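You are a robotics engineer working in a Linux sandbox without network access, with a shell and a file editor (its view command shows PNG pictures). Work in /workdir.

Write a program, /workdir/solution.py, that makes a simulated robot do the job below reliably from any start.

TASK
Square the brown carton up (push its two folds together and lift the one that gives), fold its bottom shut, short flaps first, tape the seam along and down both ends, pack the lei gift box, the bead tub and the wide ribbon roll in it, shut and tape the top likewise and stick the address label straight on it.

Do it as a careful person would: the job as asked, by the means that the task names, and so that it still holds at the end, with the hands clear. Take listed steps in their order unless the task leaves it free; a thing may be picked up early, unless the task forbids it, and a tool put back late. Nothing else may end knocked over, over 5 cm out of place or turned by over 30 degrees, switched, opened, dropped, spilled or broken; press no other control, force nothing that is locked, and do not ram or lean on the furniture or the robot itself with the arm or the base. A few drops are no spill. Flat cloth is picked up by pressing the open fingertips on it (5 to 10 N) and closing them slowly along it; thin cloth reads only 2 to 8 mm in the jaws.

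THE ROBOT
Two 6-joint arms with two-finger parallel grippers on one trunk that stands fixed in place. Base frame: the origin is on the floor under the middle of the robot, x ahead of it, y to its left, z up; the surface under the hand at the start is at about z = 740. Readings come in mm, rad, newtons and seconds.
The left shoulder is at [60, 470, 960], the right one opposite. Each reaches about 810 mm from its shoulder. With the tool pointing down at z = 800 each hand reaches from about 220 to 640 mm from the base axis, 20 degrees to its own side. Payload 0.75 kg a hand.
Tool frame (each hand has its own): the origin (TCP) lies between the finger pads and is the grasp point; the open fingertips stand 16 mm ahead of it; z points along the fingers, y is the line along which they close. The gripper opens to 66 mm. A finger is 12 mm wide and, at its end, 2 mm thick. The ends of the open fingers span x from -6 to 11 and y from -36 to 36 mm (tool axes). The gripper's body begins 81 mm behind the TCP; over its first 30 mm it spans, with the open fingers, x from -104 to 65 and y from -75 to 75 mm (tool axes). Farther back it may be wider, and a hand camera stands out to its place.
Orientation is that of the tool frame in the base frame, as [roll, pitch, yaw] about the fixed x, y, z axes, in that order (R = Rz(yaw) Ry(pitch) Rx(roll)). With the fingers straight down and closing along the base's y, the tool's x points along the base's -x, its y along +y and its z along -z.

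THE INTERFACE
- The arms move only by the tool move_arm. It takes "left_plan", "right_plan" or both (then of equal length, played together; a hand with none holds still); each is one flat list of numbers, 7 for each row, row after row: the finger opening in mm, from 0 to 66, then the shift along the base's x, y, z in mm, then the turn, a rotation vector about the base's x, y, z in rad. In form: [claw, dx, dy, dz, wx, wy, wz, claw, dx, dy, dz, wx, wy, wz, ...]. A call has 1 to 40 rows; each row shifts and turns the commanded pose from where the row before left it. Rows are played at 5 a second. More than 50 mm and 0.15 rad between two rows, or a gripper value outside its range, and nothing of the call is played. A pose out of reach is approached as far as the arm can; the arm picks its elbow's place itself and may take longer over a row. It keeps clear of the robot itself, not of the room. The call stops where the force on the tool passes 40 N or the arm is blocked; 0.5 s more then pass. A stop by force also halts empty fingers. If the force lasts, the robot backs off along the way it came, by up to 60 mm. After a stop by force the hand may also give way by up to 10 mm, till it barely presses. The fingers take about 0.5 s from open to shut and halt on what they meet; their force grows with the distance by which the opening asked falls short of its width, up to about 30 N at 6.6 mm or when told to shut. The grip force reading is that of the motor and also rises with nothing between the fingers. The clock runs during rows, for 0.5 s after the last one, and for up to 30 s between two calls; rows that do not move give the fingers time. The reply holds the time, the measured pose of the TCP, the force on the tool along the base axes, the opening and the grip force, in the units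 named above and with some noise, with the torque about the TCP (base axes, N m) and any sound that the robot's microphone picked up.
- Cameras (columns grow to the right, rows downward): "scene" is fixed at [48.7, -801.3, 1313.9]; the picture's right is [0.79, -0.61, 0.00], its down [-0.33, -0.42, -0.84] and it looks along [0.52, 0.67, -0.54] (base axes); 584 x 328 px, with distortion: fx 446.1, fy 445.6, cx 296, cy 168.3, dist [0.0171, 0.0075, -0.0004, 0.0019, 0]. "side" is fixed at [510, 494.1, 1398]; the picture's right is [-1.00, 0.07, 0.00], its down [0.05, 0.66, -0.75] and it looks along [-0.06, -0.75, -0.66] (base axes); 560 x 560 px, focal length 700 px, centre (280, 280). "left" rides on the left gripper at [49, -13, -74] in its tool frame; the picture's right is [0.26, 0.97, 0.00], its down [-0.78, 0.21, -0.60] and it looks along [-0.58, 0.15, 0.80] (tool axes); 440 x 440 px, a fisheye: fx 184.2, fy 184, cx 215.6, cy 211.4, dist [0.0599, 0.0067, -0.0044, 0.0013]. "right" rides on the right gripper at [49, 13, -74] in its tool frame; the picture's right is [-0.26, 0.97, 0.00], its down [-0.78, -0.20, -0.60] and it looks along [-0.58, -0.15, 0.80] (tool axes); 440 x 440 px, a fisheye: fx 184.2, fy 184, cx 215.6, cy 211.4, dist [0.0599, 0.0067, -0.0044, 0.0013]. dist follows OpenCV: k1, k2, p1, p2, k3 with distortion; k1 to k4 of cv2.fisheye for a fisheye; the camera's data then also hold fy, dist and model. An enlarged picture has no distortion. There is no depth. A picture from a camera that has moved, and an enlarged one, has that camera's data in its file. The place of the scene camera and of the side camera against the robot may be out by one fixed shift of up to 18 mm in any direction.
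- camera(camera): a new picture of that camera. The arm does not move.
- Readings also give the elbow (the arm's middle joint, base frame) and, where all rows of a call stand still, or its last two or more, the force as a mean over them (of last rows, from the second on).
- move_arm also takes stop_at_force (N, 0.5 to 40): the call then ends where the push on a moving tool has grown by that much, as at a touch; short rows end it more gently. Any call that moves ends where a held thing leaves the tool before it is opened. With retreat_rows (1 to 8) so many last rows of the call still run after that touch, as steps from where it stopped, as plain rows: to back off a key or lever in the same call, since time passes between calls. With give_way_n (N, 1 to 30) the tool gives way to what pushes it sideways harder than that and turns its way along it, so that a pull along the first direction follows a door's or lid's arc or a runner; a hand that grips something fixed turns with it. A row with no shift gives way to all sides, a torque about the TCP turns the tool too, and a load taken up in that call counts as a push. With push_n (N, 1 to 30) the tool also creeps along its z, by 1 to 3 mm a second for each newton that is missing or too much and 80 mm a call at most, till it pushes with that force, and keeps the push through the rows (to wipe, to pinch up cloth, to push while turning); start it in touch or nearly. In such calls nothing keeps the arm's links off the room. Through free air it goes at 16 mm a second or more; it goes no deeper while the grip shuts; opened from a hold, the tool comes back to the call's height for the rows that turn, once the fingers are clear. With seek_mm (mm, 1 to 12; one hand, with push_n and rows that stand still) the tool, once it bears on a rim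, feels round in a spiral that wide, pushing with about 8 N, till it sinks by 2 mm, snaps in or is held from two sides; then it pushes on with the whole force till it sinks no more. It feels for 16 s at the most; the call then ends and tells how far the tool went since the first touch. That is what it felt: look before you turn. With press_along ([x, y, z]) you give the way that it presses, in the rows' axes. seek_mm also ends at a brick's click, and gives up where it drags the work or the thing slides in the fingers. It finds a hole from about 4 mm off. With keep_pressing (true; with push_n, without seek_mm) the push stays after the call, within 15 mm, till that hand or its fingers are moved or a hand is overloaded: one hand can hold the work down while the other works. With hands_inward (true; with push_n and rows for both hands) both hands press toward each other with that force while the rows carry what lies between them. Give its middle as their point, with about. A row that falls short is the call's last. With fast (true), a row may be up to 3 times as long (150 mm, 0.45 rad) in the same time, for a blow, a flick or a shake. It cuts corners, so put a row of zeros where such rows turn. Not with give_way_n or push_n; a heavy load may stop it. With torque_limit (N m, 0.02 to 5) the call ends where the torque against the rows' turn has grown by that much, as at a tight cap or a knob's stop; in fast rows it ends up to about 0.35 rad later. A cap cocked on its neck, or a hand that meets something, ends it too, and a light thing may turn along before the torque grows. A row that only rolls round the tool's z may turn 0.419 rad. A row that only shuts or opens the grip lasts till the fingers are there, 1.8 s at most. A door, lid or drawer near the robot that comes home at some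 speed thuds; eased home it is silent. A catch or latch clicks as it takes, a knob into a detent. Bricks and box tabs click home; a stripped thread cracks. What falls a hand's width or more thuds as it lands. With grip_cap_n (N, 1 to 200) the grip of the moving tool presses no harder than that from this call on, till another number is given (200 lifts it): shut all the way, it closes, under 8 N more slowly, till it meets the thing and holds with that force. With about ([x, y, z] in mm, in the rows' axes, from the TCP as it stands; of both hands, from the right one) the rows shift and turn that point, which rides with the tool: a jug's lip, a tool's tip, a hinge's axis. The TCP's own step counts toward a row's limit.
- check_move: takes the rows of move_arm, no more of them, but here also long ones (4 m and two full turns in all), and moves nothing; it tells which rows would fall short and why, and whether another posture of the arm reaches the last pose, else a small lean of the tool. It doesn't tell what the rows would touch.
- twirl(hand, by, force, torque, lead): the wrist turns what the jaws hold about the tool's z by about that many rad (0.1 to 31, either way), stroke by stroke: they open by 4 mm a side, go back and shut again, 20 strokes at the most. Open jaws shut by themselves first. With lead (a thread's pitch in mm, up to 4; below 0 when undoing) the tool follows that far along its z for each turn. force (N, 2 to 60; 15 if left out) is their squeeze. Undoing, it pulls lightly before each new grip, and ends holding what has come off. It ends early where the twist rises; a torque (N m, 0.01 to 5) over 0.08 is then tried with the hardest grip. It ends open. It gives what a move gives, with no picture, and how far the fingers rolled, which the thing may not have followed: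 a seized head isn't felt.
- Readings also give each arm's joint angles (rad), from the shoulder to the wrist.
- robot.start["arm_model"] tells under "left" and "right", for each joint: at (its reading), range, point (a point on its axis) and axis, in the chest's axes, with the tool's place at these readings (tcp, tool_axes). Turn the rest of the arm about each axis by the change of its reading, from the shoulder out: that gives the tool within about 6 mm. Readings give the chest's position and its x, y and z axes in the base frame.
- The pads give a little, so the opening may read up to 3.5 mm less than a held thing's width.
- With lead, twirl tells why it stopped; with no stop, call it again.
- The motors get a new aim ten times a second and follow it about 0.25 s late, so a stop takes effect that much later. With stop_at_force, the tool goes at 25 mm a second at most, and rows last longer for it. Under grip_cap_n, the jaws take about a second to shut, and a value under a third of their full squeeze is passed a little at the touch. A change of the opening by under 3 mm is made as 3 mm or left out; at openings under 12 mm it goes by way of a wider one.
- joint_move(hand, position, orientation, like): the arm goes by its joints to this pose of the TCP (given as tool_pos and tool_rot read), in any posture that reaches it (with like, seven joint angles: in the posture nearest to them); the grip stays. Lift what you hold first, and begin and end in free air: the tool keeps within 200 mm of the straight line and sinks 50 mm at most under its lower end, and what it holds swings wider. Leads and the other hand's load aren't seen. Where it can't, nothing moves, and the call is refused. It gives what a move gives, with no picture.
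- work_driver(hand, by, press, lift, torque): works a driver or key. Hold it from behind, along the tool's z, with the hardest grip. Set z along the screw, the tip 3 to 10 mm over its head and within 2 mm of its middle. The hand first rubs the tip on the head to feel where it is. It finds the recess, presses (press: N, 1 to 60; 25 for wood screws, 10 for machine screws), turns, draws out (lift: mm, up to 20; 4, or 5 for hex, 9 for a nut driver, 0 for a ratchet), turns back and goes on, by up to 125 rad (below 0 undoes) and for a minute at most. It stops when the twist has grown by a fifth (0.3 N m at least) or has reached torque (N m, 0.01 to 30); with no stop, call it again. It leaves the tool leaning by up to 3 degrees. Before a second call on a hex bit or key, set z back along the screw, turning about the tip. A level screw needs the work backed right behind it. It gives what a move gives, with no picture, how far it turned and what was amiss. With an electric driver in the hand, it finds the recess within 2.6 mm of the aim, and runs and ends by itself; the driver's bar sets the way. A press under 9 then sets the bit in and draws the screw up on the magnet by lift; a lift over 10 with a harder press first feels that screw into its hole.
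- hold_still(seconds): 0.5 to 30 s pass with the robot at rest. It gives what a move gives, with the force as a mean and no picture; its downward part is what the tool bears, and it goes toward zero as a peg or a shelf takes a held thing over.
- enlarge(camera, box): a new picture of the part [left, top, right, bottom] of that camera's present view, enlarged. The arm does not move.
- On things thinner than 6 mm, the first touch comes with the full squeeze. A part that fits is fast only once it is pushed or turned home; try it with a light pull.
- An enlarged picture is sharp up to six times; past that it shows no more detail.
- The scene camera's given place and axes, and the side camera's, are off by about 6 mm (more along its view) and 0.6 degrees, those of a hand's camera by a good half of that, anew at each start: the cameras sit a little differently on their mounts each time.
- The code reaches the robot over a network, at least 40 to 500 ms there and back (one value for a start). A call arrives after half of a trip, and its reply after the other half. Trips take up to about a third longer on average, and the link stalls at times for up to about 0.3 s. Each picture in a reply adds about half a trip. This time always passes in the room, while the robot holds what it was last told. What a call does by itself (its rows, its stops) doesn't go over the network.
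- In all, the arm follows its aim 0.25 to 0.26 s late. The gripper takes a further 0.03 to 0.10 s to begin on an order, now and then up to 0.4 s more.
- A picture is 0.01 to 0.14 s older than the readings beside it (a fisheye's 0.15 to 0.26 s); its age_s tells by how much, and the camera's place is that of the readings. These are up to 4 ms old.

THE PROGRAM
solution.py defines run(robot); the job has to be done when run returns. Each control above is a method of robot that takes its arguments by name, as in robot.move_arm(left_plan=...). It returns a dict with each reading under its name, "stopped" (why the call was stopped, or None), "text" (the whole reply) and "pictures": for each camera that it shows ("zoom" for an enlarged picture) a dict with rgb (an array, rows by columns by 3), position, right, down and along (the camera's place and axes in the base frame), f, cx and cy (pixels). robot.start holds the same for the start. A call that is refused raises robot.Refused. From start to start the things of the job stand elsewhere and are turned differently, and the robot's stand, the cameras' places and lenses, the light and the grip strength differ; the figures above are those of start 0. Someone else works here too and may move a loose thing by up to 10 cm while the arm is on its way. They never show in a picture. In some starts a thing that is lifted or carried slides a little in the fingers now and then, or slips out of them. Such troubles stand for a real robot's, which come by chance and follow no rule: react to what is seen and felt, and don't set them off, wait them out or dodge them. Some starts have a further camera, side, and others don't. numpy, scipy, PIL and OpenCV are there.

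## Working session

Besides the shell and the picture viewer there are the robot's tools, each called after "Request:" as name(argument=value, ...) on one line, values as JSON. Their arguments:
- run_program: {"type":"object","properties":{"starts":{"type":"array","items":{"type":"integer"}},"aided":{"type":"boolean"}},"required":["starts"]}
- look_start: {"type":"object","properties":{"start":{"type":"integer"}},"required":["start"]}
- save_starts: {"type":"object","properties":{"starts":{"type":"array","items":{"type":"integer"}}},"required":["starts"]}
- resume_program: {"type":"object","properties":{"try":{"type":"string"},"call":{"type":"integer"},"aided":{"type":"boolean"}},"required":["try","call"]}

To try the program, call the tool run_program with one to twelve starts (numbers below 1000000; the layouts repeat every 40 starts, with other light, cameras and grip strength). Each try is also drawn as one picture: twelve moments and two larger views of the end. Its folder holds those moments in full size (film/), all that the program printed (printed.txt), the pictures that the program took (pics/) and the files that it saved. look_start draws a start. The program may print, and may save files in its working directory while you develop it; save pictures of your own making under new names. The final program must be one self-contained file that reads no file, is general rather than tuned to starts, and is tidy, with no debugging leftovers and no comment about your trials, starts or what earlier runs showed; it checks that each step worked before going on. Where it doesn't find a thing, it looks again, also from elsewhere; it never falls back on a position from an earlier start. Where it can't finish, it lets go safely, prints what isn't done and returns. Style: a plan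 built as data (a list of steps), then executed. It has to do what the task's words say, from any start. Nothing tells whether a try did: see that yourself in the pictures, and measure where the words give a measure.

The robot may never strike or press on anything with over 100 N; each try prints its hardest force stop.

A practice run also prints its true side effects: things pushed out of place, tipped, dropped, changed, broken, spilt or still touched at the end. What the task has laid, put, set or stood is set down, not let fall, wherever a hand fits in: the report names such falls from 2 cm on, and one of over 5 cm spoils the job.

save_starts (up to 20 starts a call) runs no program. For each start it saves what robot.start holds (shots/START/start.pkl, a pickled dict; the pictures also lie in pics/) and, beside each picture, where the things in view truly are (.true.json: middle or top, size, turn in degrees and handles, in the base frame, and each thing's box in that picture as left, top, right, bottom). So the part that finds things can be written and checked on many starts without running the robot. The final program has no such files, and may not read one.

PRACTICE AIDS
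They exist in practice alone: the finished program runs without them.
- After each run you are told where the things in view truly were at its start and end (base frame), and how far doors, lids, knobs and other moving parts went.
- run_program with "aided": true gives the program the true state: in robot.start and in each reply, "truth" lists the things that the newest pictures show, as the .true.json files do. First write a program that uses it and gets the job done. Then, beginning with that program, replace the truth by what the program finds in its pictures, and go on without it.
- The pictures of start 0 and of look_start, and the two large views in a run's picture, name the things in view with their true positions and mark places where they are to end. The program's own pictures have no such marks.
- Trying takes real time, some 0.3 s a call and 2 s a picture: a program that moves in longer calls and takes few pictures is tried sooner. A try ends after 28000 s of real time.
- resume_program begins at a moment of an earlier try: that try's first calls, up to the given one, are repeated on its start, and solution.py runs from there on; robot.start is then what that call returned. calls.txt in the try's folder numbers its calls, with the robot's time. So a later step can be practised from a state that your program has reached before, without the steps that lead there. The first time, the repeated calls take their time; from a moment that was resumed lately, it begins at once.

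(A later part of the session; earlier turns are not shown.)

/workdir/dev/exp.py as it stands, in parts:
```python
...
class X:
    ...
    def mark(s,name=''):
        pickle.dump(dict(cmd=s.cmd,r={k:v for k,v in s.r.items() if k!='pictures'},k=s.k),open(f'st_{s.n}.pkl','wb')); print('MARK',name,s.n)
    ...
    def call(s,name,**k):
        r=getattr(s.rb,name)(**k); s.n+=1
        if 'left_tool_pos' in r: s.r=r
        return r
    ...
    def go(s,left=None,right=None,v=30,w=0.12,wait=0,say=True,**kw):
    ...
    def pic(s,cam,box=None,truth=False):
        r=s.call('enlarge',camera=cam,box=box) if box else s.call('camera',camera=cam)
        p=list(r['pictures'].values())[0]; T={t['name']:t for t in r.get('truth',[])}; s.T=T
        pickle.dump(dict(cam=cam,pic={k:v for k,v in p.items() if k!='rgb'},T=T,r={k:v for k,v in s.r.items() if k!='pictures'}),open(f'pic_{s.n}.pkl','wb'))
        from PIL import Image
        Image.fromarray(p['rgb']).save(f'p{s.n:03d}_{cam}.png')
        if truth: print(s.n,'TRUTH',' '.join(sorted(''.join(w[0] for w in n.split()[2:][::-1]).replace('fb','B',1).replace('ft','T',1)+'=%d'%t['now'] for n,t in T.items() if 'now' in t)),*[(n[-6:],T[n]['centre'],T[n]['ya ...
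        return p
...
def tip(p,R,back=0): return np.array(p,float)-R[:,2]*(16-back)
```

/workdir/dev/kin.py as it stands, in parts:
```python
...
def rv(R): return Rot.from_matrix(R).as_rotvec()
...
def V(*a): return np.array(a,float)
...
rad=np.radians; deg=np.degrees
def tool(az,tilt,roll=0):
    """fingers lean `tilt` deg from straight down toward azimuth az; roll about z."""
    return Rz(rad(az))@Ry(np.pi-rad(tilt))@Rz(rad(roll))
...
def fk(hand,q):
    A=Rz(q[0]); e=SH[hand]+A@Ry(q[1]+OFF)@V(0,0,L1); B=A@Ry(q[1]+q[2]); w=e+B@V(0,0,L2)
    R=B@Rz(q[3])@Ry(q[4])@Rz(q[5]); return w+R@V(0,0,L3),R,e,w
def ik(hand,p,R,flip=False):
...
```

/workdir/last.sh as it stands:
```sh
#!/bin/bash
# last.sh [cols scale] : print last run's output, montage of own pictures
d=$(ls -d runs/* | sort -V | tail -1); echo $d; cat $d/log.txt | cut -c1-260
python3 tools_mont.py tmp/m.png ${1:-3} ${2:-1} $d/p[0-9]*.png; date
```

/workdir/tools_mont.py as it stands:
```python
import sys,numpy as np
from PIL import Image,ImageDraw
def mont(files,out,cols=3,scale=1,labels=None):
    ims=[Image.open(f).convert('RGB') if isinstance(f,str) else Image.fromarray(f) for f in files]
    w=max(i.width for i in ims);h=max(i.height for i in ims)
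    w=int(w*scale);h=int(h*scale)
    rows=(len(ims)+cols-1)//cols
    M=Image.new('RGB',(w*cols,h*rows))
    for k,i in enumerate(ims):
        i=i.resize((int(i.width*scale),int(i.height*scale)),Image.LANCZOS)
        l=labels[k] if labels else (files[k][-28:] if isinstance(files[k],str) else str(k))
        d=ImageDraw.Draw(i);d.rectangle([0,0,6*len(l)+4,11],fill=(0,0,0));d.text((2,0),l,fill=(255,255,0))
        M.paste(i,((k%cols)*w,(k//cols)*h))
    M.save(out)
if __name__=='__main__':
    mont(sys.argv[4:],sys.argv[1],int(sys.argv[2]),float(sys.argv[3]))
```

```bash
cd /workdir; ./last.sh 4 0.7
```

```text
runs/009_start37
1 t4 r p[ 424.6 -480.6  935.1] e[-5.4 -0.6  5.1] er[ 1.   0.4 -0. ] F[-2.6 -0.5  0.2] w66.0 g0.1
2 TRUTH Bb=0 Bl=0 Br=0 Tb=0 Tr=0 wb=178 wr=2 ('carton', [450.0, -117.0, 742.0], -90.0, 0) ('pe gun', [438.0, -466.0, 769.0], 0.0, 0)
3 t6 r p[ 393.3 -482.2  830. ] e[0.3 0.8 9. ] er[ 0.9 -0.3  0.2] F[0.9 0.1 1.1] w50.0 g0.1
4 t6 r p[ 392.5 -484.9  821.7] e[-0.2 -1.1  9.7] er[ 1.2 -0.5 -0.4] F[0.6 0.8 0.9] w50.0 g0.1
5 t8 r p[ 392.4 -485.4  771.4] e[-0.3 -1.6  9.4] er[ 1.1 -0.5 -0.4] F[ 0.6 -0.1  1.6] w50.0 g0.0
6 t10 r p[ 392.4 -484.6  770.8] e[-0.3 -0.8  8.8] er[ 0.9 -0.5  0.3] F[0.6 0.  5.6] w21.8 g32.8
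7 TRUTH Bb=0 Bf=0 Br=0 Tb=0 Tr=0 wb=178 wr=2 ('carton', [450.0, -117.0, 742.0], -90.0, 0) ('pe gun', [439.0, -469.0, 769.0], -1.0, 0)
8 t13 r p[ 383.1 -483.5  838.2] e[-9.6  0.3 -3.8] er[1.2 1.9 0.1] F[-0.3  0.  -6.5] w21.6 g32.6
9 TRUTH Bb=0 Bf=0 Br=0 Tb=0 Tr=0 wb=178 wr=2 ('carton', [450.0, -117.0, 742.0], -90.0, 0) ('pe gun', [430.0, -467.0, 820.0], -1.0, 20)
10 TRUTH Bb=0 Bf=0 Br=0 Tb=0 Tr=0 wb=178 wr=2 ('carton', [450.0, -117.0, 742.0], -90.0, 0) ('pe gun', [430.0, -467.0, 820.0], -1.0, 20)
[-0.09, 0.17, 0.0]
11 t18 r p[ 386.9 -611.2  845.4] e[-5.8  2.6  3.4] er[1.5 0.4 0.2] F[-2.   1.9 -3.1] w21.6 g32.7
12 TRUTH Bb=0 Br=0 Tr=0 wb=178 wr=2 ('carton', [450.0, -117.0, 742.0], -90.0, 0) ('pe gun', [434.0, -597.0, 824.0], -1.0, 22)
13 t21 r p[ 391.4 -613.2  772.6] e[-1.3  0.6  8.6] er[ 1.2 -0.4  0.5] F[ 0.4 -0.6  3.6] w21.6 g32.7
14 t22 r p[ 391.5 -613.3  772.1] e[-1.2  0.5  8.1] er[ 1.2 -0.4  0.1] F[-0.4 -0.1  1.8] w49.6 g0.0
15 t24 r p[ 387.4 -610.6  859.8] e[-5.3  3.2 -2.2] er[ 1.8  0.9 -0. ] F[-0.3 -0.5 -3.4] w49.6 g0.0
MARK  15
16 t28 l p[447.1  18.4 860.5] e[-3.9  2.1 -0.8] er[ 0.2  1.  -0.5] F[-3.1  2.5  1.1] w0.0 g25.1
16 t28 r p[ 446.8 -399.7  867.3] e[-4.2 -2.5  4.2] er[ 0.6  0.3 -0.6] F[-3.4  0.5  1.3] w0.0 g18.0
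17 t30 l p[445.5  18.9 761.2] e[-5.5  2.6 -0.1] er[ 0.1  1.3 -0.9] F[-2.6  1.9  2. ] w0.0 g25.1
17 t30 r p[ 448.1 -399.2  766.3] e[-2.9 -2.   8.2] er[ 0.9  0.1 -0.6] F[0.1 0.7 1.1] w0.0 g18.4
18 t31 l p[447.2  12.4 751.3] e[-3.8  4.1 -1. ] er[ 0.   1.2 -0.9] F[-2.4  2.1  1.9] w0.0 g25.1
18 t31 r p[ 447.5 -396.4  757.8] e[-3.5 -2.2  7.7] er[ 0.9  0.2 -0.7] F[-1.1  0.3  1. ] w0.0 g18.2
19 t33 r p[ 448.6 -381.4  757.3] e[-2.4 -2.2  6.2] er[ 1.1  0.1 -0.3] F[ 0.8 -0.8  1.4] w0.0 g17.9
20 TRUTH Bb=0 Bl=0 Br=0 Tb=0 Tf=0 Tl=0 Tr=0 wb=178 wl=2 wr=2 ('carton', [450.0, -117.0, 742.0], -90.0, 0)
21 t38 r p[ 446.6 -360.8  821. ] e[-4.4 -2.2 -3.1] er[ 1.   1.2 -0.7] F[ 1.6 -0.5 -1.8] w0.0 g17.4
22 TRUTH Bb=0 Bl=0 Br=0 Tb=0 Tf=0 Tl=0 Tr=0 wb=178 wl=2 wr=2 ('carton', [450.0, -116.0, 742.0], -90.0, 0)
23 t43 r p[ 446.  -238.6  883.4] e[-5.  -4.1  1.1] er[ 0.6  0.7 -0.3] F[-2.6 -1.   0.2] w0.0 g18.0
24 TRUTH Bb=0 Bf=0 Bl=0 Tb=0 Tf=0 Tl=0 Tr=0 wb=178 wl=2 wr=2 ('carton', [450.0, -116.0, 742.0], -90.0, 0)
25 TRUTH Bb=0 Bf=0 Bl=0 Tb=0 Tf=0 Tl=0 Tr=0 wb=178 wl=2 wr=2 ('carton', [450.0, -116.0, 742.0], -90.0, 0)
MARK  25
26 t46 r p[ 450.7 -291.7  871.9] e[-0.3 -0.5  5. ] er[ 0.6 -0.1 -0.4] F[1.  0.3 1.3] w0.0 g18.2
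27 TRUTH Bb=0 Bl=0 Br=0 Tb=0 Tf=0 Tl=0 Tr=0 wb=178 wl=2 wr=2 ('carton', [450.0, -116.0, 742.0], -90.0, 0)
28 t51 r p[ 446.5 -203.1  879.5] e[-4.5 -4.6  2.8] er[ 0.5  0.5 -0.3] F[-3.7 -1.9  1. ] w0.0 g17.8
29 TRUTH Bb=0 Bf=0 Bl=0 Tb=0 Tf=0 Tl=0 Tr=0 wb=178 wl=2 wr=2 ('carton', [450.0, -116.0, 742.0], -90.0, 0)
30 t55 r p[ 449.6 -291.6  867.8] e[-1.4 -0.4  0.9] er[ 0.5  0.5 -0.4] F[ 2.8  0.8 -1.3] w0.0 g18.8
31 TRUTH Bb=0 Bl=0 Br=0 Tb=0 Tf=0 Tl=0 Tr=0 wb=178 wl=2 wr=2 ('carton', [450.0, -116.0, 742.0], -90.0, 0)
33 TRUTH Bb=0 Bl=0 Br=0 Tb=0 Tf=0 Tl=0 Tr=0 wb=178 wl=2 wr=2 ('carton', [450.0, -116.0, 742.0], -90.0, 0)
MARK  33
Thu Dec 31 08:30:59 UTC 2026
```

View /workdir/tmp/m.png

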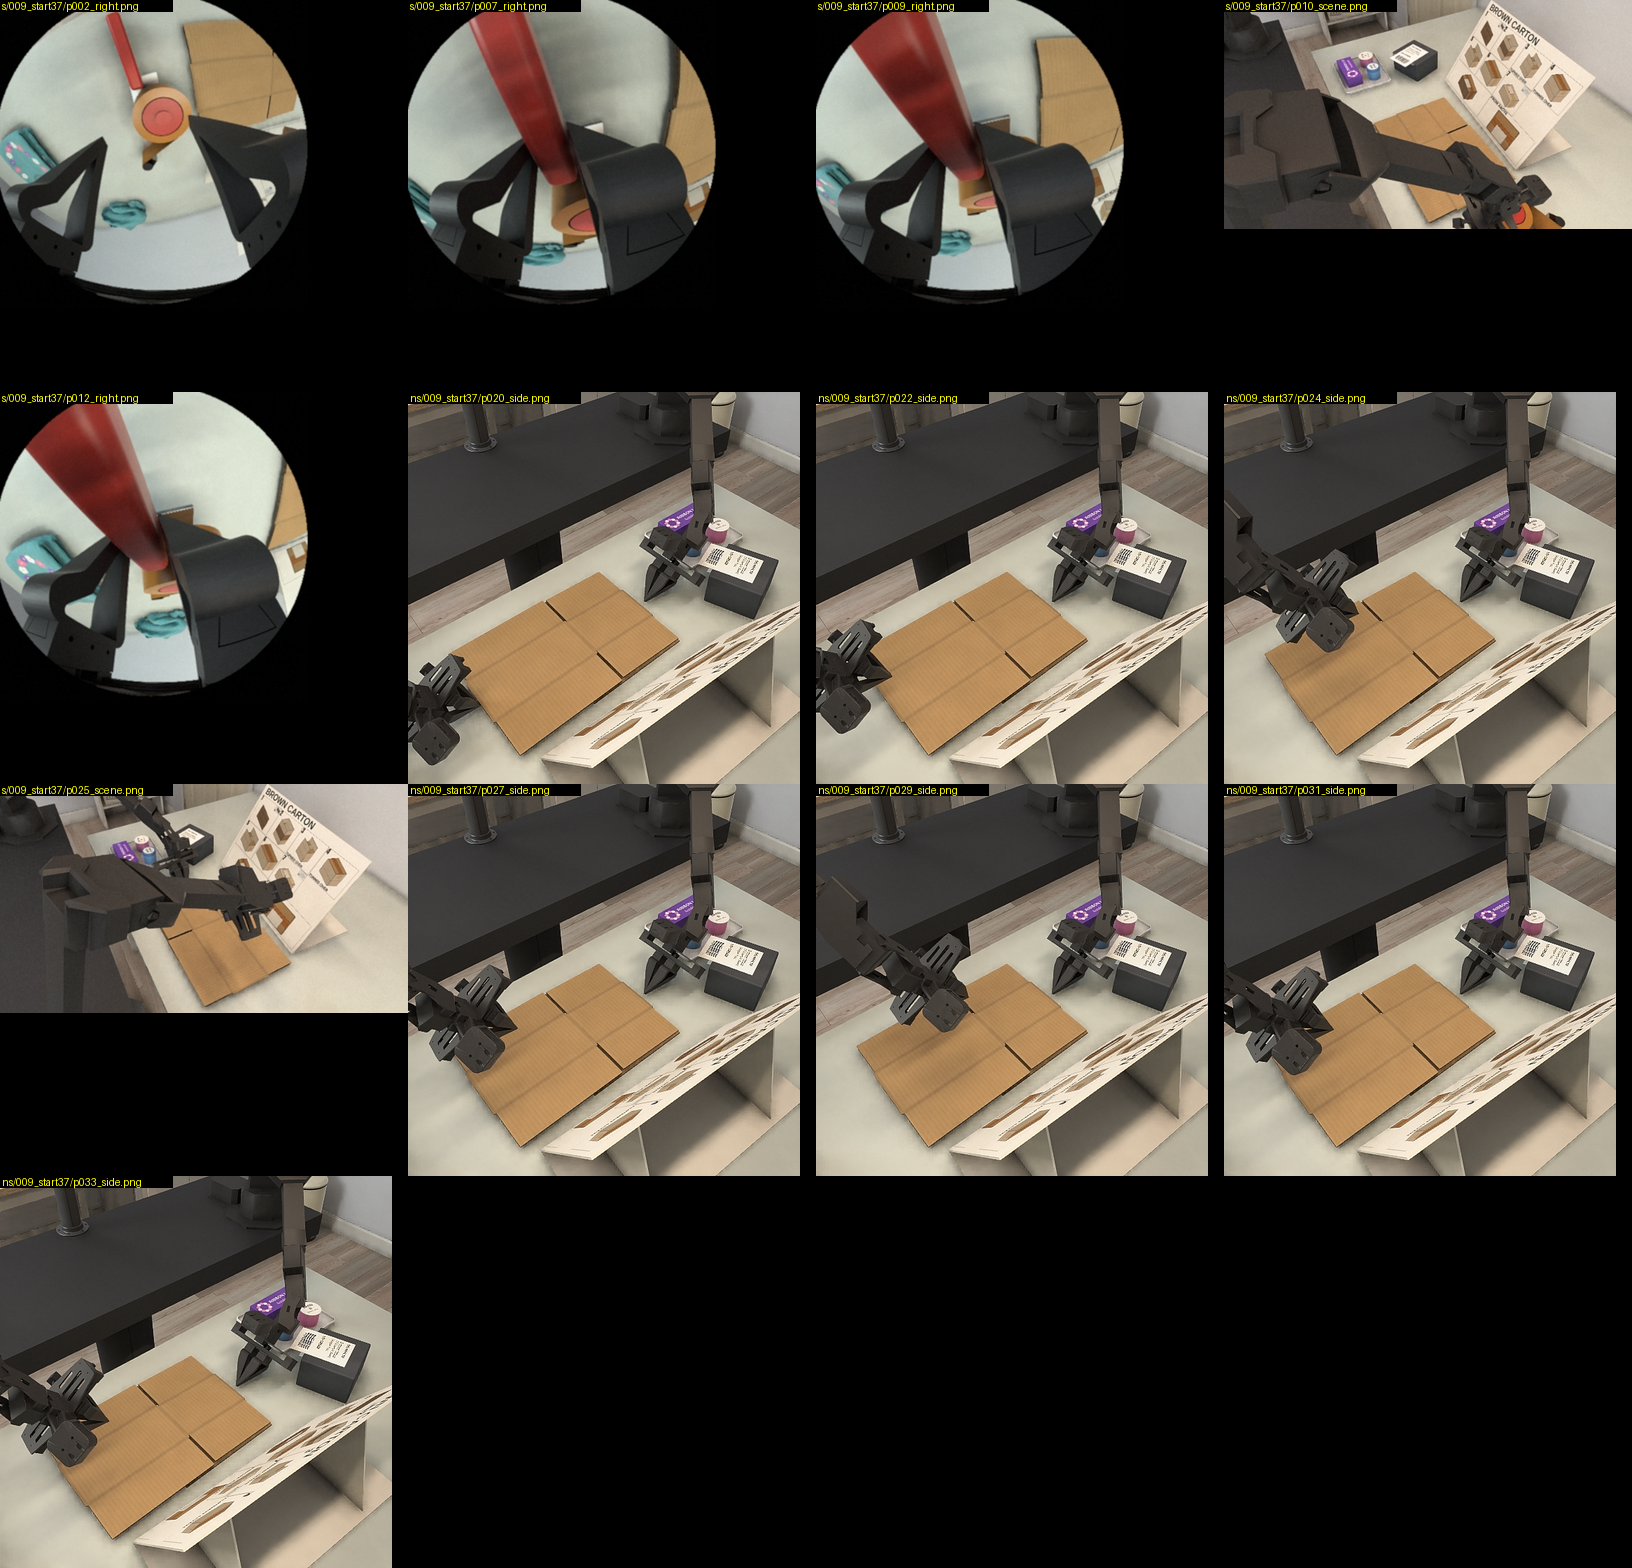

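```bash
cd /workdir; cat > solution.py <<'E'
import sys; sys.path.insert(0,'/workdir/dev')
from exp import *
def run(robot):
    x=X(robot,('009_start37',15))
    RL=tool(-90,45,0); RR=tool(90,45,90)
    x.go(left=(tip(V(451,5,850),RL),RL,0),right=(tip(V(451,-388,850),RR),RR,0),say=False)
    x.go(left=(tip(V(451,5,750),RL),RL,0),right=(tip(V(451,-388,745),RR),RR,0),v=15,say=False)
    x.go(left=(tip(V(451,-9,741),RL),RL,0),right=(tip(V(451,-385,734),RR),RR,0),v=5)
    for y in (-370,-365,-360): x.go(right=(tip(V(451,y,735),RR),RR,0),v=3)
    x.pic('side',truth=True)
    def arc(a,r=135): return (tip(V(451,-227-r*np.cos(rad(a))+4,738+r*np.sin(rad(a))),RR),)
    x.go(right=[arc(a) for a in range(2,31,2)]); x.pic('side',truth=True)
    x.go(right=[arc(a) for a in range(32,91,3)]); x.pic('side',truth=True); x.mark()
    x.go(right=[arc(a,130) for a in range(90,50,-4)]); x.pic('side',truth=True)
    x.go(right=[arc(a,130) for a in range(50,107,4)]); x.pic('side',truth=True)
    x.go(right=[arc(a,130) for a in range(105,50,-4)]); x.pic('side',truth=True)
    x.call('hold_still',seconds=10); x.pic('side',truth=True)
    x.mark()
E
```

```text
(no output)
```

Request:
resume_program(try="009_start37", call=15, aided=true)

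```text
start 37: the program crashed; ended at 47 s after 14 calls; force stops 0; side effects: order carton left is still touched; order carton right is still touched; picture: runs/010_start37/film.png
truly, at the start (base frame, mm): brown carton middle [450.0, -117.0, 742.0], turned -90.0 degrees; lei gift box middle [335.0, 249.0, 763.0], turned 91.0 degrees; brown carton inside top [406.0, -117.0, 818.0], turned -90.0 degrees; bead tub middle [410.0, 205.0, 767.0], turned 89.0 degrees; wide ribbon roll middle [411.0, 287.0, 764.0], turned 79.0 degrees; address label middle [535.0, 173.0, 815.0], turned -70.0 degrees; brown carton left bottom flap middle [365.0, -82.0, 748.0], turned to 0.0 degrees (shut 90.0, open 0.0); brown carton front bottom flap middle [361.0, -117.0, 742.0], turned to 0.0 degrees (shut 90.0, open 0.0); brown carton left wall middle [450.0, -81.0, 748.0], turned to 2.0 degrees (shut 90.0, open 0.0); order tray middle [375.0, 248.0, 746.0], turned 89.0 degrees; brown carton back bottom flap middle [362.0, -267.0, 751.0], turned to 0.0 degrees (shut 90.0, open 0.0); brown carton left top flap middle [535.0, -81.0, 748.0], turned to 0.0 degrees (shut 90.0, open 0.0); label feeder middle [559.0, 182.0, 777.0], turned -70.0 degrees; brown carton front top flap middle [539.0, -116.0, 742.0], turned to 0.0 degrees (shut 90.0, open 0.0); brown carton back wall middle [451.0, -266.0, 751.0], turned to 178.0 degrees (shut 90.0, open 0.0); brown carton right bottom flap middle [366.0, -302.0, 744.0], turned to -0.0 degrees (shut 90.0, open 0.0)
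truly, at the end (base frame, mm): brown carton middle [469.0, -95.0, 780.0], turned -85.0 degrees; lei gift box middle [335.0, 249.0, 763.0], turned 91.0 degrees; brown carton inside top [423.0, -72.0, 852.0], turned -85.0 degrees; bead tub middle [410.0, 205.0, 767.0], turned 89.0 degrees; wide ribbon roll middle [411.0, 287.0, 764.0], turned 79.0 degrees; address label middle [536.0, 175.0, 815.0], turned -70.0 degrees; brown carton left wall middle [466.0, -60.0, 774.0], turned to 2.0 degrees (shut 90.0, open 0.0); brown carton right wall middle [485.0, -266.0, 847.0], turned to 2.0 degrees (shut 90.0, open 0.0); brown carton left top flap middle [551.0, -52.0, 774.0], turned to 0.0 degrees (shut 90.0, open 0.0); brown carton right top flap middle [570.0, -259.0, 847.0], turned to -0.0 degrees (shut 90.0, open 0.0); brown carton left bottom flap middle [382.0, -67.0, 774.0], turned to 0.0 degrees (shut 90.0, open 0.0); brown carton right bottom flap middle [401.0, -274.0, 847.0], turned to -0.0 degrees (shut 90.0, open 0.0); brown carton back wall middle [482.0, -231.0, 841.0], turned to 178.0 degrees (shut 90.0, open 0.0); brown carton front top flap middle [558.0, -87.0, 780.0], turned to 0.0 degrees (shut 90.0, open 0.0); brown carton front bottom flap middle [381.0, -103.0, 780.0], turned to 0.0 degrees (shut 90.0, open 0.0); brown carton back top flap middle [570.0, -223.0, 841.0], turned to 0.0 degrees (shut 90.0, open 0.0)
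truly, parts that move: brown carton left bottom flap turns from 90 (shut) to 0 (open) degrees: 0 at the start, 0 to 0 on the way, 0 at the end; brown carton front bottom flap turns from 90 (shut) to 0 (open) degrees: 0 at the start, 0 to 0 on the way, 0 at the end; brown carton left wall turns from 90 (shut) to 0 (open) degrees: 2 at the start, 2 to 2 on the way, 2 at the end; brown carton back bottom flap turns from 90 (shut) to 0 (open) degrees: 0 at the start, 0 to 0 on the way, 0 at the end; brown carton left top flap turns from 90 (shut) to 0 (open) degrees: 0 at the start, 0 to 0 on the way, 0 at the end; brown carton front top flap turns from 90 (shut) to 0 (open) degrees: 0 at the start, 0 to 0 on the way, 0 at the end; brown carton back wall turns from 90 (shut) to 0 (open) degrees: 178 at the start, 178 to 178 on the way, 178 at the end; brown carton right bottom flap turns from 90 (shut) to 0 (open) degrees: -0 at the start, -0 to -0 on the way, -0 at the end
Traceback (most recent call last):
  File "solution.py", line 14, in run
    x.go(right=[arc(a,130) for a in range(90,50,-4)]); x.pic('side',truth=True)
    ~~~~^^^^^^^^^^^^^^^^^^^^^^^^^^^^^^^^^^^^^^^^^^^^^
  File "/workdir/dev/exp.py", line 47, in go
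    if getattr(s,'stops',0)>1: s.pic('side',truth=True); s.pic('scene'); raise RuntimeError('stops')
                                                                         ^^^^^^^^^^^^^^^^^^^^^^^^^^^
RuntimeError: stops
```

```bash
cd /workdir; ./last.sh 4 0.55
```

```text
runs/010_start37
18 t31 l p[447.2   6.  752. ] e[-3.8  3.7 -0.3] er[-0.1  1.4 -0.7] F[-3.2  2.5  2. ] w0.0 g25.4
18 t31 r p[ 445.7 -396.3  752.4] e[-5.3  0.   7.1] er[ 1.2  0.5 -0.5] F[-3.1  0.1  2.3] w0.0 g18.0
19 t33 r p[ 449.  -382.2  751.9] e[-2.  -0.9  5.6] er[ 1.1  0.1 -0.4] F[ 0.8 -0.6 -0.4] w0.0 g18.4
20 t34 r p[ 449.7 -379.   751.7] e[-1.3 -2.7  5.4] er[ 1.1 -0.  -0.4] F[ 0.7 -0.9  0.4] w0.0 g18.1
21 t36 r p[ 448.6 -373.4  751. ] e[-2.4 -2.1  4.7] er[ 1.1  0.2 -0.4] F[ 1.3 -1.8 -0.6] w0.0 g18.7
22 TRUTH Bb=0 Bl=0 Br=0 Tb=0 Tf=0 Tl=0 Tr=0 wb=178 wl=2 wr=2 ('carton', [450.0, -110.0, 742.0], -90.0, 0)
23 t40 r p[ 452.6 -365.2  815.1] e[  1.6 -14.   -1.7] er[ 0.7  0.6 -2.4] F[ 2.6 -5.  -1.6] w0.0 g18.1
24 TRUTH Bf=0 Bl=0 Br=0 Tb=0 Tf=0 Tl=0 Tr=0 wb=178 wl=2 wr=2 ('carton', [454.0, -106.0, 761.0], -90.0, 10)
STOPPED stopped in row 15 (right hand): the arm was blocked (hand on something outside); the commanded pose is now the
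25 t44 r p[ 470.9 -343.1  876.8] e[0. 0. 0.] er[0. 0. 0.] F[0.2 0.1 0.5] w0.0 g18.1
26 TRUTH Bf=0 Bl=0 Br=0 Tb=0 Tf=0 Tl=0 Tr=0 wb=178 wl=2 wr=2 ('carton', [464.0, -97.0, 780.0], -87.0, 21)
MARK  26
STOPPED stopped in row 5 (right hand): the arm was blocked (hand on something outside); the commanded pose is now the 
28 TRUTH Bf=0 Bl=0 Br=0 Tb=0 Tf=0 Tl=0 Tr=0 wb=178 wl=2 wr=2 ('carton', [469.0, -95.0, 780.0], -85.0, 20)
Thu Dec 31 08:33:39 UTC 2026
```

View /workdir/tmp/m.png

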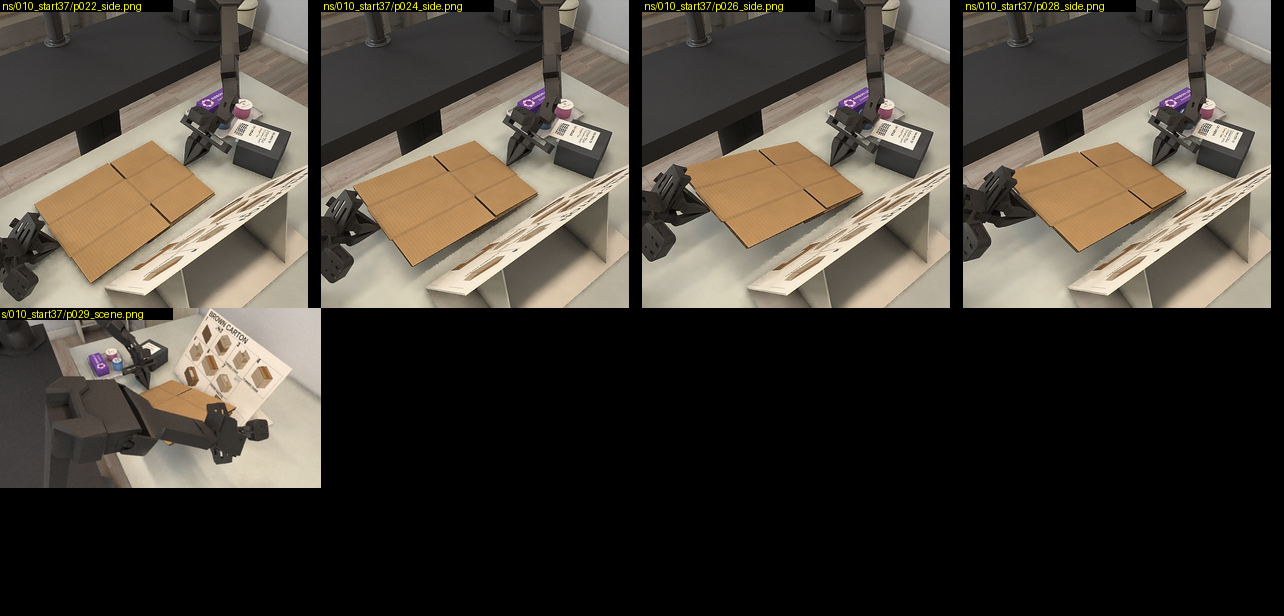

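```bash
cd /workdir; cat >> dev/kin.py <<'E'
KP=V(43,265,227,78,37,10.4)*1000
def jac(hand,q):
    p,R,_,_=fk(hand,q); J=np.zeros((6,6))
    for i in range(6):
        d=q.copy(); d[i]+=1e-5; p2,R2,_,_=fk(hand,d); J[:3,i]=(p2-p)/1e-5; J[3:,i]=rv(R2@R.T)/1e-5
    return J
def load(hand,p,R,F):
    q=ik(hand,p,R); q=q+jac(hand,q)[:3].T@np.asarray(F,float)/KP
    return fk(hand,q)[:2]
E
cat > solution.py <<'E'
import sys; sys.path.insert(0,'/workdir/dev')
from exp import *
def run(robot):
    x=X(robot,('009_start37',15))
    RL=tool(-90,15,0); RR=tool(90,12,0)
    x.go(left=(tip(V(451,8,850),RL),RL,55),right=(tip(V(451,-392,850),RR),RR,55),say=False)
    x.go(left=(tip(V(451,8,745),RL),RL),right=(tip(V(451,-392,740),RR),RR),v=15,say=False)
    pl=tip(V(451,-4,742),RL); pr=tip(V(451,-380,737),RR)
    x.go(left=load('left',pl,RL,[0,-1,-5]),right=load('right',pr,RR,[0,2,0]),v=5)
    x.go(left=load('left',pl,RL,[0,-8,-5]),right=load('right',pr,RR,[0,8,0]),v=5)
    pr=pr+V(0,2,30)
    for F in (8,12,16,20,24):
        x.go(left=load('left',pl,RL,[0,-F,-5]),right=load('right',pr,RR,[0,F,0]),v=5); x.pic('side',truth=True)
        if x.T['brown carton left wall']['now']>6: break
    x.mark()
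E
```

```text
(no output)
```

Request:
resume_program(try="009_start37", call=15, aided=true)

```text
start 37: the program ran to its end; ended at 49 s after 14 calls; force stops 0; side effects: none; picture: runs/011_start37/film.png
truly, at the start (base frame, mm): brown carton middle [450.0, -117.0, 742.0], turned -90.0 degrees; lei gift box middle [335.0, 249.0, 763.0], turned 91.0 degrees; brown carton inside top [406.0, -117.0, 818.0], turned -90.0 degrees; bead tub middle [410.0, 205.0, 767.0], turned 89.0 degrees; wide ribbon roll middle [411.0, 287.0, 764.0], turned 79.0 degrees; address label middle [535.0, 173.0, 815.0], turned -70.0 degrees; brown carton left bottom flap middle [365.0, -82.0, 748.0], turned to 0.0 degrees (shut 90.0, open 0.0); brown carton front bottom flap middle [361.0, -117.0, 742.0], turned to 0.0 degrees (shut 90.0, open 0.0); brown carton left wall middle [450.0, -81.0, 748.0], turned to 2.0 degrees (shut 90.0, open 0.0); order tray middle [375.0, 248.0, 746.0], turned 89.0 degrees; brown carton back bottom flap middle [362.0, -267.0, 751.0], turned to 0.0 degrees (shut 90.0, open 0.0); brown carton left top flap middle [535.0, -81.0, 748.0], turned to 0.0 degrees (shut 90.0, open 0.0); label feeder middle [559.0, 182.0, 777.0], turned -70.0 degrees; brown carton front top flap middle [539.0, -116.0, 742.0], turned to 0.0 degrees (shut 90.0, open 0.0); brown carton back wall middle [451.0, -266.0, 751.0], turned to 178.0 degrees (shut 90.0, open 0.0); brown carton right bottom flap middle [366.0, -302.0, 744.0], turned to -0.0 degrees (shut 90.0, open 0.0)
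truly, at the end (base frame, mm): brown carton middle [439.0, -174.0, 742.0], turned -83.0 degrees; lei gift box middle [335.0, 249.0, 763.0], turned 91.0 degrees; brown carton inside top [395.0, -180.0, 818.0], turned -83.0 degrees; bead tub middle [410.0, 205.0, 767.0], turned 89.0 degrees; wide ribbon roll middle [411.0, 287.0, 764.0], turned 79.0 degrees; address label middle [535.0, 173.0, 815.0], turned -70.0 degrees; brown carton back wall middle [458.0, -323.0, 751.0], turned to 178.0 degrees (shut 90.0, open 0.0); brown carton left bottom flap middle [350.0, -150.0, 748.0], turned to 0.0 degrees (shut 90.0, open 0.0); brown carton back bottom flap middle [370.0, -334.0, 751.0], turned to 0.1 degrees (shut 90.0, open 0.0); brown carton right wall middle [463.0, -358.0, 744.0], turned to 2.0 degrees (shut 90.0, open 0.0); brown carton front bottom flap middle [351.0, -185.0, 742.0], turned to 0.0 degrees (shut 90.0, open 0.0); brown carton left wall middle [434.0, -139.0, 748.0], turned to 2.0 degrees (shut 90.0, open 0.0); brown carton back top flap middle [546.0, -311.0, 751.0], turned to 0.1 degrees (shut 90.0, open 0.0); brown carton right top flap middle [547.0, -346.0, 744.0], turned to -0.0 degrees (shut 90.0, open 0.0); brown carton left top flap middle [519.0, -128.0, 748.0], turned to 0.0 degrees (shut 90.0, open 0.0); brown carton front top flap middle [527.0, -162.0, 742.0], turned to 0.0 degrees (shut 90.0, open 0.0)
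truly, parts that move: brown carton left bottom flap turns from 90 (shut) to 0 (open) degrees: 0 at the start, 0 to 0 on the way, 0 at the end; brown carton front bottom flap turns from 90 (shut) to 0 (open) degrees: 0 at the start, 0 to 0 on the way, 0 at the end; brown carton left wall turns from 90 (shut) to 0 (open) degrees: 2 at the start, 2 to 2.1 on the way, 2 at the end; brown carton back bottom flap turns from 90 (shut) to 0 (open) degrees: 0 at the start, 0 to 0.1 on the way, 0.1 at the end; brown carton left top flap turns from 90 (shut) to 0 (open) degrees: 0 at the start, 0 to 0 on the way, 0 at the end; brown carton front top flap turns from 90 (shut) to 0 (open) degrees: 0 at the start, 0 to 0 on the way, 0 at the end; brown carton back wall turns from 90 (shut) to 0 (open) degrees: 178 at the start, 178 to 178 on the way, 178 at the end; brown carton right bottom flap turns from 90 (shut) to 0 (open) degrees: -0 at the start, -0 to -0 on the way, -0 at the end
```

```bash
cd /workdir; ./last.sh 4 0.55
```

```text
runs/011_start37
18 t31 l p[450.5   9.6 754.2] e[6.7 9.8 5.4] er[-0.1  1.1  1.5] F[-7.1  9.8  9.3] w54.4 g0.1
18 t31 r p[ 447.8 -378.8  759.7] e[-1.5 -3.   6.8] er[0.7 1.5 0. ] F[-1.7  0.   1.1] w54.8 g0.0
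19 t34 l p[452.    4.8 753.9] e[35.  35.3 -0.6] er[1.1 0.9 2.4] F[-3.1 16.7  9.3] w55.0 g0.0
19 t34 r p[ 446.8 -377.9  758.9] e[  3.4 -24.5   5.3] er[-0.2  1.3 -1.4] F[ 0.1 -9.9  1.1] w54.8 g0.0
20 t36 l p[451.8   4.4 754. ] e[34.8 34.9 -0.5] er[1.1 0.8 2.3] F[-2.3 15.4  8.6] w54.8 g0.1
20 t36 r p[ 442.  -378.2  778.5] e[ -1.5 -27.   -5.2] er[-0.5  2.7 -1.6] F[ 0.  -9.7 -2.8] w54.8 g0.1
21 TRUTH Bb=0 Bf=0 Bl=0 Tb=0 Tf=0 Tl=0 Tr=0 wb=178 wl=2 wr=2 ('carton', [456.0, -114.0, 747.0], -90.0, 3)
22 t38 l p[452.2   3.8 754. ] e[51.6 50.8 -3.9] er[2.1 0.8 3.7] F[ 0.7 19.8 13.4] w55.2 g0.4
22 t38 r p[ 441.2 -378.6  779.5] e[  2.3 -42.3  -4.7] er[-1.   2.9 -3.2] F[ -0.9 -18.5  -2.6] w54.8 g0.1
23 TRUTH Bb=0 Bf=0 Bl=0 Tb=0 Tf=0 Tl=0 Tr=0 wb=178 wl=2 wr=2 ('carton', [456.0, -114.0, 747.0], -90.0, 3)
STOPPED stopped in row 5 (left hand): the arm was blocked (hand on something outside); the commanded pose is now the m
24 t41 l p[451.8   2.6 754.7] e[0. 0. 0.] er[0. 0. 0.] F[ 0.8 -0.5  1.9] w55.2 g0.4
24 t41 r p[ 441.7 -378.9  780. ] e[0. 0. 0.] er[0. 0. 0.] F[ 0.5 -1.1  0.2] w54.8 g0.1
25 TRUTH Bb=0 Bf=0 Bl=0 Tb=0 Tf=0 Tl=0 Tr=0 wb=178 wl=2 wr=2 ('carton', [457.0, -115.0, 742.0], -90.0, 0)
26 t47 l p[367.5 -76.4 764.7] e[ 1.9  2.  -0.2] er[ 0.4 -0.1  0. ] F[-2.   3.7  0.6] w55.0 g0.0
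26 t47 r p[ 425.6 -309.7  778.3] e[-2.4 -2.6 -7. ] er[-0.1  0.8 -0.3] F[ 3.4  1.  -1.3] w54.8 g0.1
27 TRUTH Bb=0 Bf=0 Bl=0 Tb=0 Tf=0 Tl=0 Tr=0 wb=178 wl=2 wr=2 ('carton', [439.0, -174.0, 742.0], -83.0, 0)
28 t49 l p[349.  -91.5 767.6] e[ 1.9  1.7 -0.9] er[ 0.2 -0.   0. ] F[0.2 0.1 0.2] w55.0 g0.1
28 t49 r p[ 420.1 -296.3  779.1] e[-1.6 -3.4 -6.7] er[-0.   0.7 -0.6] F[ 2.  -0.2 -1.9] w54.8 g0.1
29 TRUTH Bb=0 Bf=0 Bl=0 Tb=0 Tf=0 Tl=0 Tr=0 wb=178 wl=2 wr=2 ('carton', [439.0, -174.0, 742.0], -83.0, 0)
MARK  29
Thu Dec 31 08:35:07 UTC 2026
```

```bash
cd /workdir; sed -i 's/KP=V(43,265,227,78,37,10.4)/KP=V(65,265,227,78,37,10.4)/' dev/kin.py; cat >> dev/exp.py <<'E'
def proj(c,P):
    Q=np.asarray(P,float)-c['position']; x=Q@c['right']; y=Q@c['down']; z=Q@c['along']
    if c.get('model')=='fisheye':
        r=np.hypot(x,y)+1e-9; t=np.arctan2(r,z); k=c['dist']; d=t*(1+k[0]*t**2+k[1]*t**4+k[2]*t**6+k[3]*t**8)/r; x,y=x*d,y*d
    else: x,y=x/z,y/z
    return np.stack([c['cx']+c['f']*x,c['cy']+c.get('fy',c['f'])*y],-1)
def zoom(x,cam,P,half,truth=False):
    c=x.k.get(cam)
    if c is None:
        c={k:v for k,v in x.call('camera',camera=cam)['pictures'][cam].items() if k!='rgb'}
        if cam not in H: x.k[cam]=c
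    u,v=proj(c,P); h=c['f']*half/np.linalg.norm(np.asarray(P)-c['position']); w=h*(584/328 if cam=='scene' else 1)
    W,Hh={'scene':(584,328),'side':(560,560)}.get(cam,(440,440)); u=np.clip(u,w,W-w); v=np.clip(v,h,Hh-h)
    return x.pic(cam,[max(0,int(u-w)),max(0,int(v-h)),min(W,int(u+w)),min(Hh,int(v+h))],truth=truth)
E
cat > solution.py <<'E'
import sys; sys.path.insert(0,'/workdir/dev')
from exp import *
def run(robot):
    x=X(robot,('009_start37',15))
    RL=tool(-20,35,0); RR=tool(20,35,0)
    x.go(left=(V(300,20,850),RL,66),right=(V(310,-400,850),RR,66),say=False)
    x.go(left=(V(325,15,785),RL,66),right=(V(325,-395,780),RR,66),say=False,wait=2)
    zoom(x,'left',V(335,-12,745),25); zoom(x,'right',V(335,-375,745),25); zoom(x,'right',V(400,-377,748),20)
    x.go(right=(V(325,-165,785),RR,66),say=False,wait=2)
    zoom(x,'right',V(335,-160,745),25)
E
```

```text
(no output)
```

Request:
resume_program(try="009_start37", call=15, aided=true)

```text
start 37: the program ran to its end; ended at 32 s after 11 calls; force stops 0; side effects: none; picture: runs/012_start37/film.png
truly, at the start (base frame, mm): brown carton middle [450.0, -117.0, 742.0], turned -90.0 degrees; lei gift box middle [335.0, 249.0, 763.0], turned 91.0 degrees; brown carton inside top [406.0, -117.0, 818.0], turned -90.0 degrees; bead tub middle [410.0, 205.0, 767.0], turned 89.0 degrees; wide ribbon roll middle [411.0, 287.0, 764.0], turned 79.0 degrees; address label middle [535.0, 173.0, 815.0], turned -70.0 degrees; brown carton left bottom flap middle [365.0, -82.0, 748.0], turned to 0.0 degrees (shut 90.0, open 0.0); brown carton front bottom flap middle [361.0, -117.0, 742.0], turned to 0.0 degrees (shut 90.0, open 0.0); brown carton left wall middle [450.0, -81.0, 748.0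], turned to 2.0 degrees (shut 90.0, open 0.0); order tray middle [375.0, 248.0, 746.0], turned 89.0 degrees; brown carton back bottom flap middle [362.0, -267.0, 751.0], turned to 0.0 degrees (shut 90.0, open 0.0); brown carton left top flap middle [535.0, -81.0, 748.0], turned to 0.0 degrees (shut 90.0, open 0.0); label feeder middle [559.0, 182.0, 777.0], turned -70.0 degrees; brown carton front top flap middle [539.0, -116.0, 742.0], turned to 0.0 degrees (shut 90.0, open 0.0); brown carton back wall middle [451.0, -266.0, 751.0], turned to 178.0 degrees (shut 90.0, open 0.0); brown carton right bottom flap middle [366.0, -302.0, 744.0], turned to -0.0 degrees (shut 90.0, open 0.0)
truly, at the end (base frame, mm): brown carton middle [450.0, -117.0, 742.0], turned -90.0 degrees; lei gift box middle [335.0, 249.0, 763.0], turned 91.0 degrees; brown carton inside top [406.0, -117.0, 818.0], turned -90.0 degrees; bead tub middle [410.0, 205.0, 767.0], turned 89.0 degrees; wide ribbon roll middle [411.0, 287.0, 764.0], turned 79.0 degrees; address label middle [535.0, 173.0, 815.0], turned -70.0 degrees; brown carton left bottom flap middle [365.0, -82.0, 748.0], turned to 0.0 degrees (shut 90.0, open 0.0); brown carton right bottom flap middle [366.0, -302.0, 744.0], turned to -0.0 degrees (shut 90.0, open 0.0); brown carton back bottom flap middle [362.0, -267.0, 751.0], turned to 0.0 degrees (shut 90.0, open 0.0); brown carton front bottom flap middle [361.0, -117.0, 742.0], turned to 0.0 degrees (shut 90.0, open 0.0); brown carton left wall middle [450.0, -81.0, 748.0], turned to 2.0 degrees (shut 90.0, open 0.0); brown carton right wall middle [451.0, -302.0, 744.0], turned to 2.0 degrees (shut 90.0, open 0.0); brown carton back wall middle [451.0, -266.0, 751.0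], turned to 178.0 degrees (shut 90.0, open 0.0); order tray middle [375.0, 248.0, 746.0], turned 89.0 degrees; brown carton left top flap middle [535.0, -81.0, 748.0], turned to 0.0 degrees (shut 90.0, open 0.0); brown carton right top flap middle [536.0, -301.0, 744.0], turned to -0.0 degrees (shut 90.0, open 0.0)
truly, parts that move: brown carton left bottom flap turns from 90 (shut) to 0 (open) degrees: 0 at the start, 0 to 0 on the way, 0 at the end; brown carton front bottom flap turns from 90 (shut) to 0 (open) degrees: 0 at the start, 0 to 0 on the way, 0 at the end; brown carton left wall turns from 90 (shut) to 0 (open) degrees: 2 at the start, 2 to 2 on the way, 2 at the end; brown carton back bottom flap turns from 90 (shut) to 0 (open) degrees: 0 at the start, 0 to 0 on the way, 0 at the end; brown carton left top flap turns from 90 (shut) to 0 (open) degrees: 0 at the start, 0 to 0 on the way, 0 at the end; brown carton front top flap turns from 90 (shut) to 0 (open) degrees: 0 at the start, 0 to 0 on the way, 0 at the end; brown carton back wall turns from 90 (shut) to 0 (open) degrees: 178 at the start, 178 to 178 on the way, 178 at the end; brown carton right bottom flap turns from 90 (shut) to 0 (open) degrees: -0 at the start, -0 to -0 on the way, -0 at the end
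```

```bash
cd /workdir; ./last.sh 4 1
```

```text
runs/012_start37
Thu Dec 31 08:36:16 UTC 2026cat: runs/012_start37/log.txt: No such file or directory
```

View /workdir/tmp/m.png

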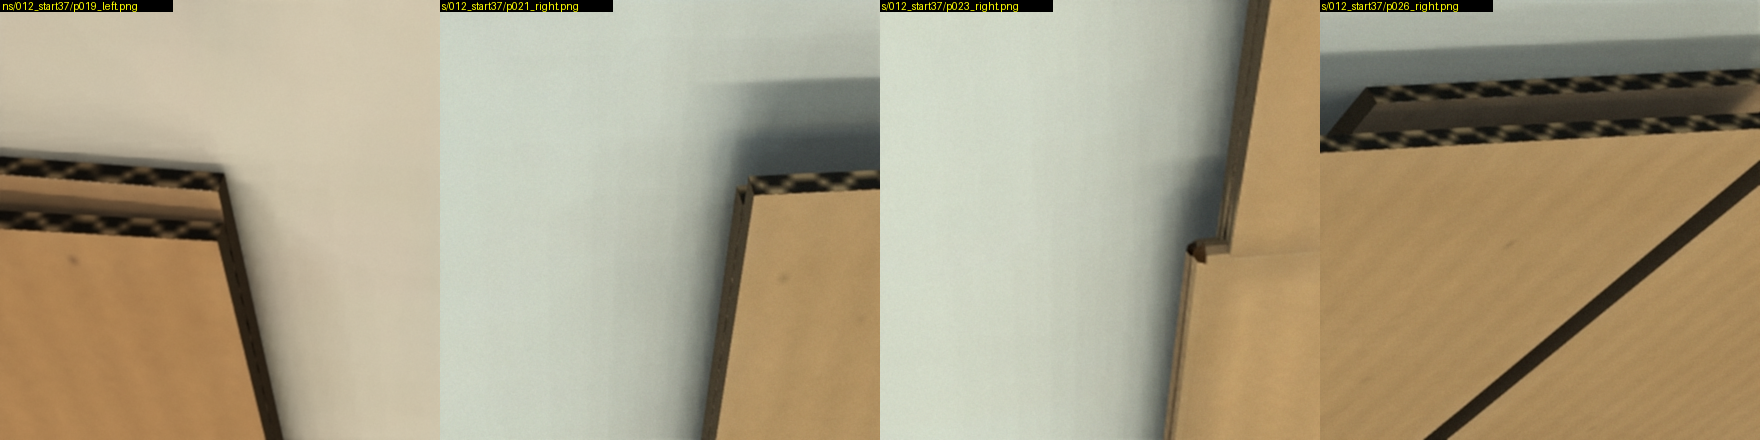

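```bash
cd /workdir; cat > solution.py <<'E'
import sys; sys.path.insert(0,'/workdir/dev')
from exp import *
def run(robot):
    x=X(robot,('009_start37',15))
    RL=tool(-90,32,-90); RR=tool(90,32,90)
    x.go(left=(tip(V(451,8,850),RL),RL,0),right=(tip(V(451,-392,850),RR),RR,0),say=False)
    x.go(left=(tip(V(451,8,745),RL),RL),right=(tip(V(451,-392,740),RR),RR),v=15,say=False)
    pl=tip(V(451,-5,739),RL); pr=tip(V(451,-380,735),RR)
    x.go(left=load('left',pl,RL,[0,-2,0]),right=load('right',pr,RR,[0,2,0]),v=5)
    x.go(left=load('left',pl,RL,[0,-5,-2]),right=load('right',pr,RR,[0,5,0]),v=5)
    pr=pr+V(0,2,30)
    x.go(left=load('left',pl,RL,[0,-5,-2]),right=load('right',pr,RR,[0,5,0]),v=5); x.pic('side',truth=True)
    for F in (15,22,30,30):
        r=x.go(left=(None,),right=(None,),wait=15,push_n=F,hands_inward=True,about=[0,190,0]); x.pic('side',truth=True)
        if x.T['brown carton left wall']['now']>6: break
    x.mark()
E
```

```text
(no output)
```

Request:
resume_program(try="009_start37", call=15, aided=true)

```text
start 37: the program ran to its end; ended at 47 s after 14 calls; force stops 0; side effects: order carton right is still touched; order carton left is still touched; picture: runs/013_start37/film.png
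truly, at the start (base frame, mm): brown carton middle [450.0, -117.0, 742.0], turned -90.0 degrees; lei gift box middle [335.0, 249.0, 763.0], turned 91.0 degrees; brown carton inside top [406.0, -117.0, 818.0], turned -90.0 degrees; bead tub middle [410.0, 205.0, 767.0], turned 89.0 degrees; wide ribbon roll middle [411.0, 287.0, 764.0], turned 79.0 degrees; address label middle [535.0, 173.0, 815.0], turned -70.0 degrees; brown carton left bottom flap middle [365.0, -82.0, 748.0], turned to 0.0 degrees (shut 90.0, open 0.0); brown carton front bottom flap middle [361.0, -117.0, 742.0], turned to 0.0 degrees (shut 90.0, open 0.0); brown carton left wall middle [450.0, -81.0, 748.0], turned to 2.0 degrees (shut 90.0, open 0.0); order tray middle [375.0, 248.0, 746.0], turned 89.0 degrees; brown carton back bottom flap middle [362.0, -267.0, 751.0], turned to 0.0 degrees (shut 90.0, open 0.0); brown carton left top flap middle [535.0, -81.0, 748.0], turned to 0.0 degrees (shut 90.0, open 0.0); label feeder middle [559.0, 182.0, 777.0], turned -70.0 degrees; brown carton front top flap middle [539.0, -116.0, 742.0], turned to 0.0 degrees (shut 90.0, open 0.0); brown carton back wall middle [451.0, -266.0, 751.0], turned to 178.0 degrees (shut 90.0, open 0.0); brown carton right bottom flap middle [366.0, -302.0, 744.0], turned to -0.0 degrees (shut 90.0, open 0.0)
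truly, at the end (base frame, mm): brown carton middle [475.0, -69.0, 747.0], turned -92.0 degrees; lei gift box middle [335.0, 249.0, 763.0], turned 91.0 degrees; brown carton inside top [431.0, -64.0, 823.0], turned -92.0 degrees; bead tub middle [410.0, 205.0, 767.0], turned 89.0 degrees; wide ribbon roll middle [411.0, 287.0, 764.0], turned 79.0 degrees; address label middle [535.0, 173.0, 815.0], turned -70.0 degrees; brown carton left wall middle [476.0, -33.0, 752.0], turned to 2.0 degrees (shut 90.0, open 0.0); brown carton left top flap middle [561.0, -36.0, 752.0], turned to 0.0 degrees (shut 90.0, open 0.0); brown carton front top flap middle [564.0, -72.0, 747.0], turned to 0.0 degrees (shut 90.0, open 0.0); brown carton right wall middle [469.0, -254.0, 758.0], turned to 2.0 degrees (shut 90.0, open 0.0); brown carton left bottom flap middle [392.0, -31.0, 752.0], turned to 0.0 degrees (shut 90.0, open 0.0); brown carton front bottom flap middle [386.0, -66.0, 747.0], turned to 0.0 degrees (shut 90.0, open 0.0); brown carton right top flap middle [554.0, -256.0, 758.0], turned to -0.0 degrees (shut 90.0, open 0.0); brown carton back wall middle [470.0, -218.0, 762.0], turned to 178.0 degrees (shut 90.0, open 0.0); brown carton right bottom flap middle [384.0, -251.0, 758.0], turned to -0.0 degrees (shut 90.0, open 0.0); brown carton back top flap middle [559.0, -221.0, 762.0], turned to 0.0 degrees (shut 90.0, open 0.0)
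truly, parts that move: brown carton left bottom flap turns from 90 (shut) to 0 (open) degrees: 0 at the start, 0 to 0 on the way, 0 at the end; brown carton front bottom flap turns from 90 (shut) to 0 (open) degrees: 0 at the start, 0 to 0 on the way, 0 at the end; brown carton left wall turns from 90 (shut) to 0 (open) degrees: 2 at the start, 2 to 2 on the way, 2 at the end; brown carton back bottom flap turns from 90 (shut) to 0 (open) degrees: 0 at the start, 0 to 0 on the way, 0 at the end; brown carton left top flap turns from 90 (shut) to 0 (open) degrees: 0 at the start, 0 to 0 on the way, 0 at the end; brown carton front top flap turns from 90 (shut) to 0 (open) degrees: 0 at the start, 0 to 0 on the way, 0 at the end; brown carton back wall turns from 90 (shut) to 0 (open) degrees: 178 at the start, 178 to 178 on the way, 178 at the end; brown carton right bottom flap turns from 90 (shut) to 0 (open) degrees: -0 at the start, -0 to -0 on the way, -0 at the end
```

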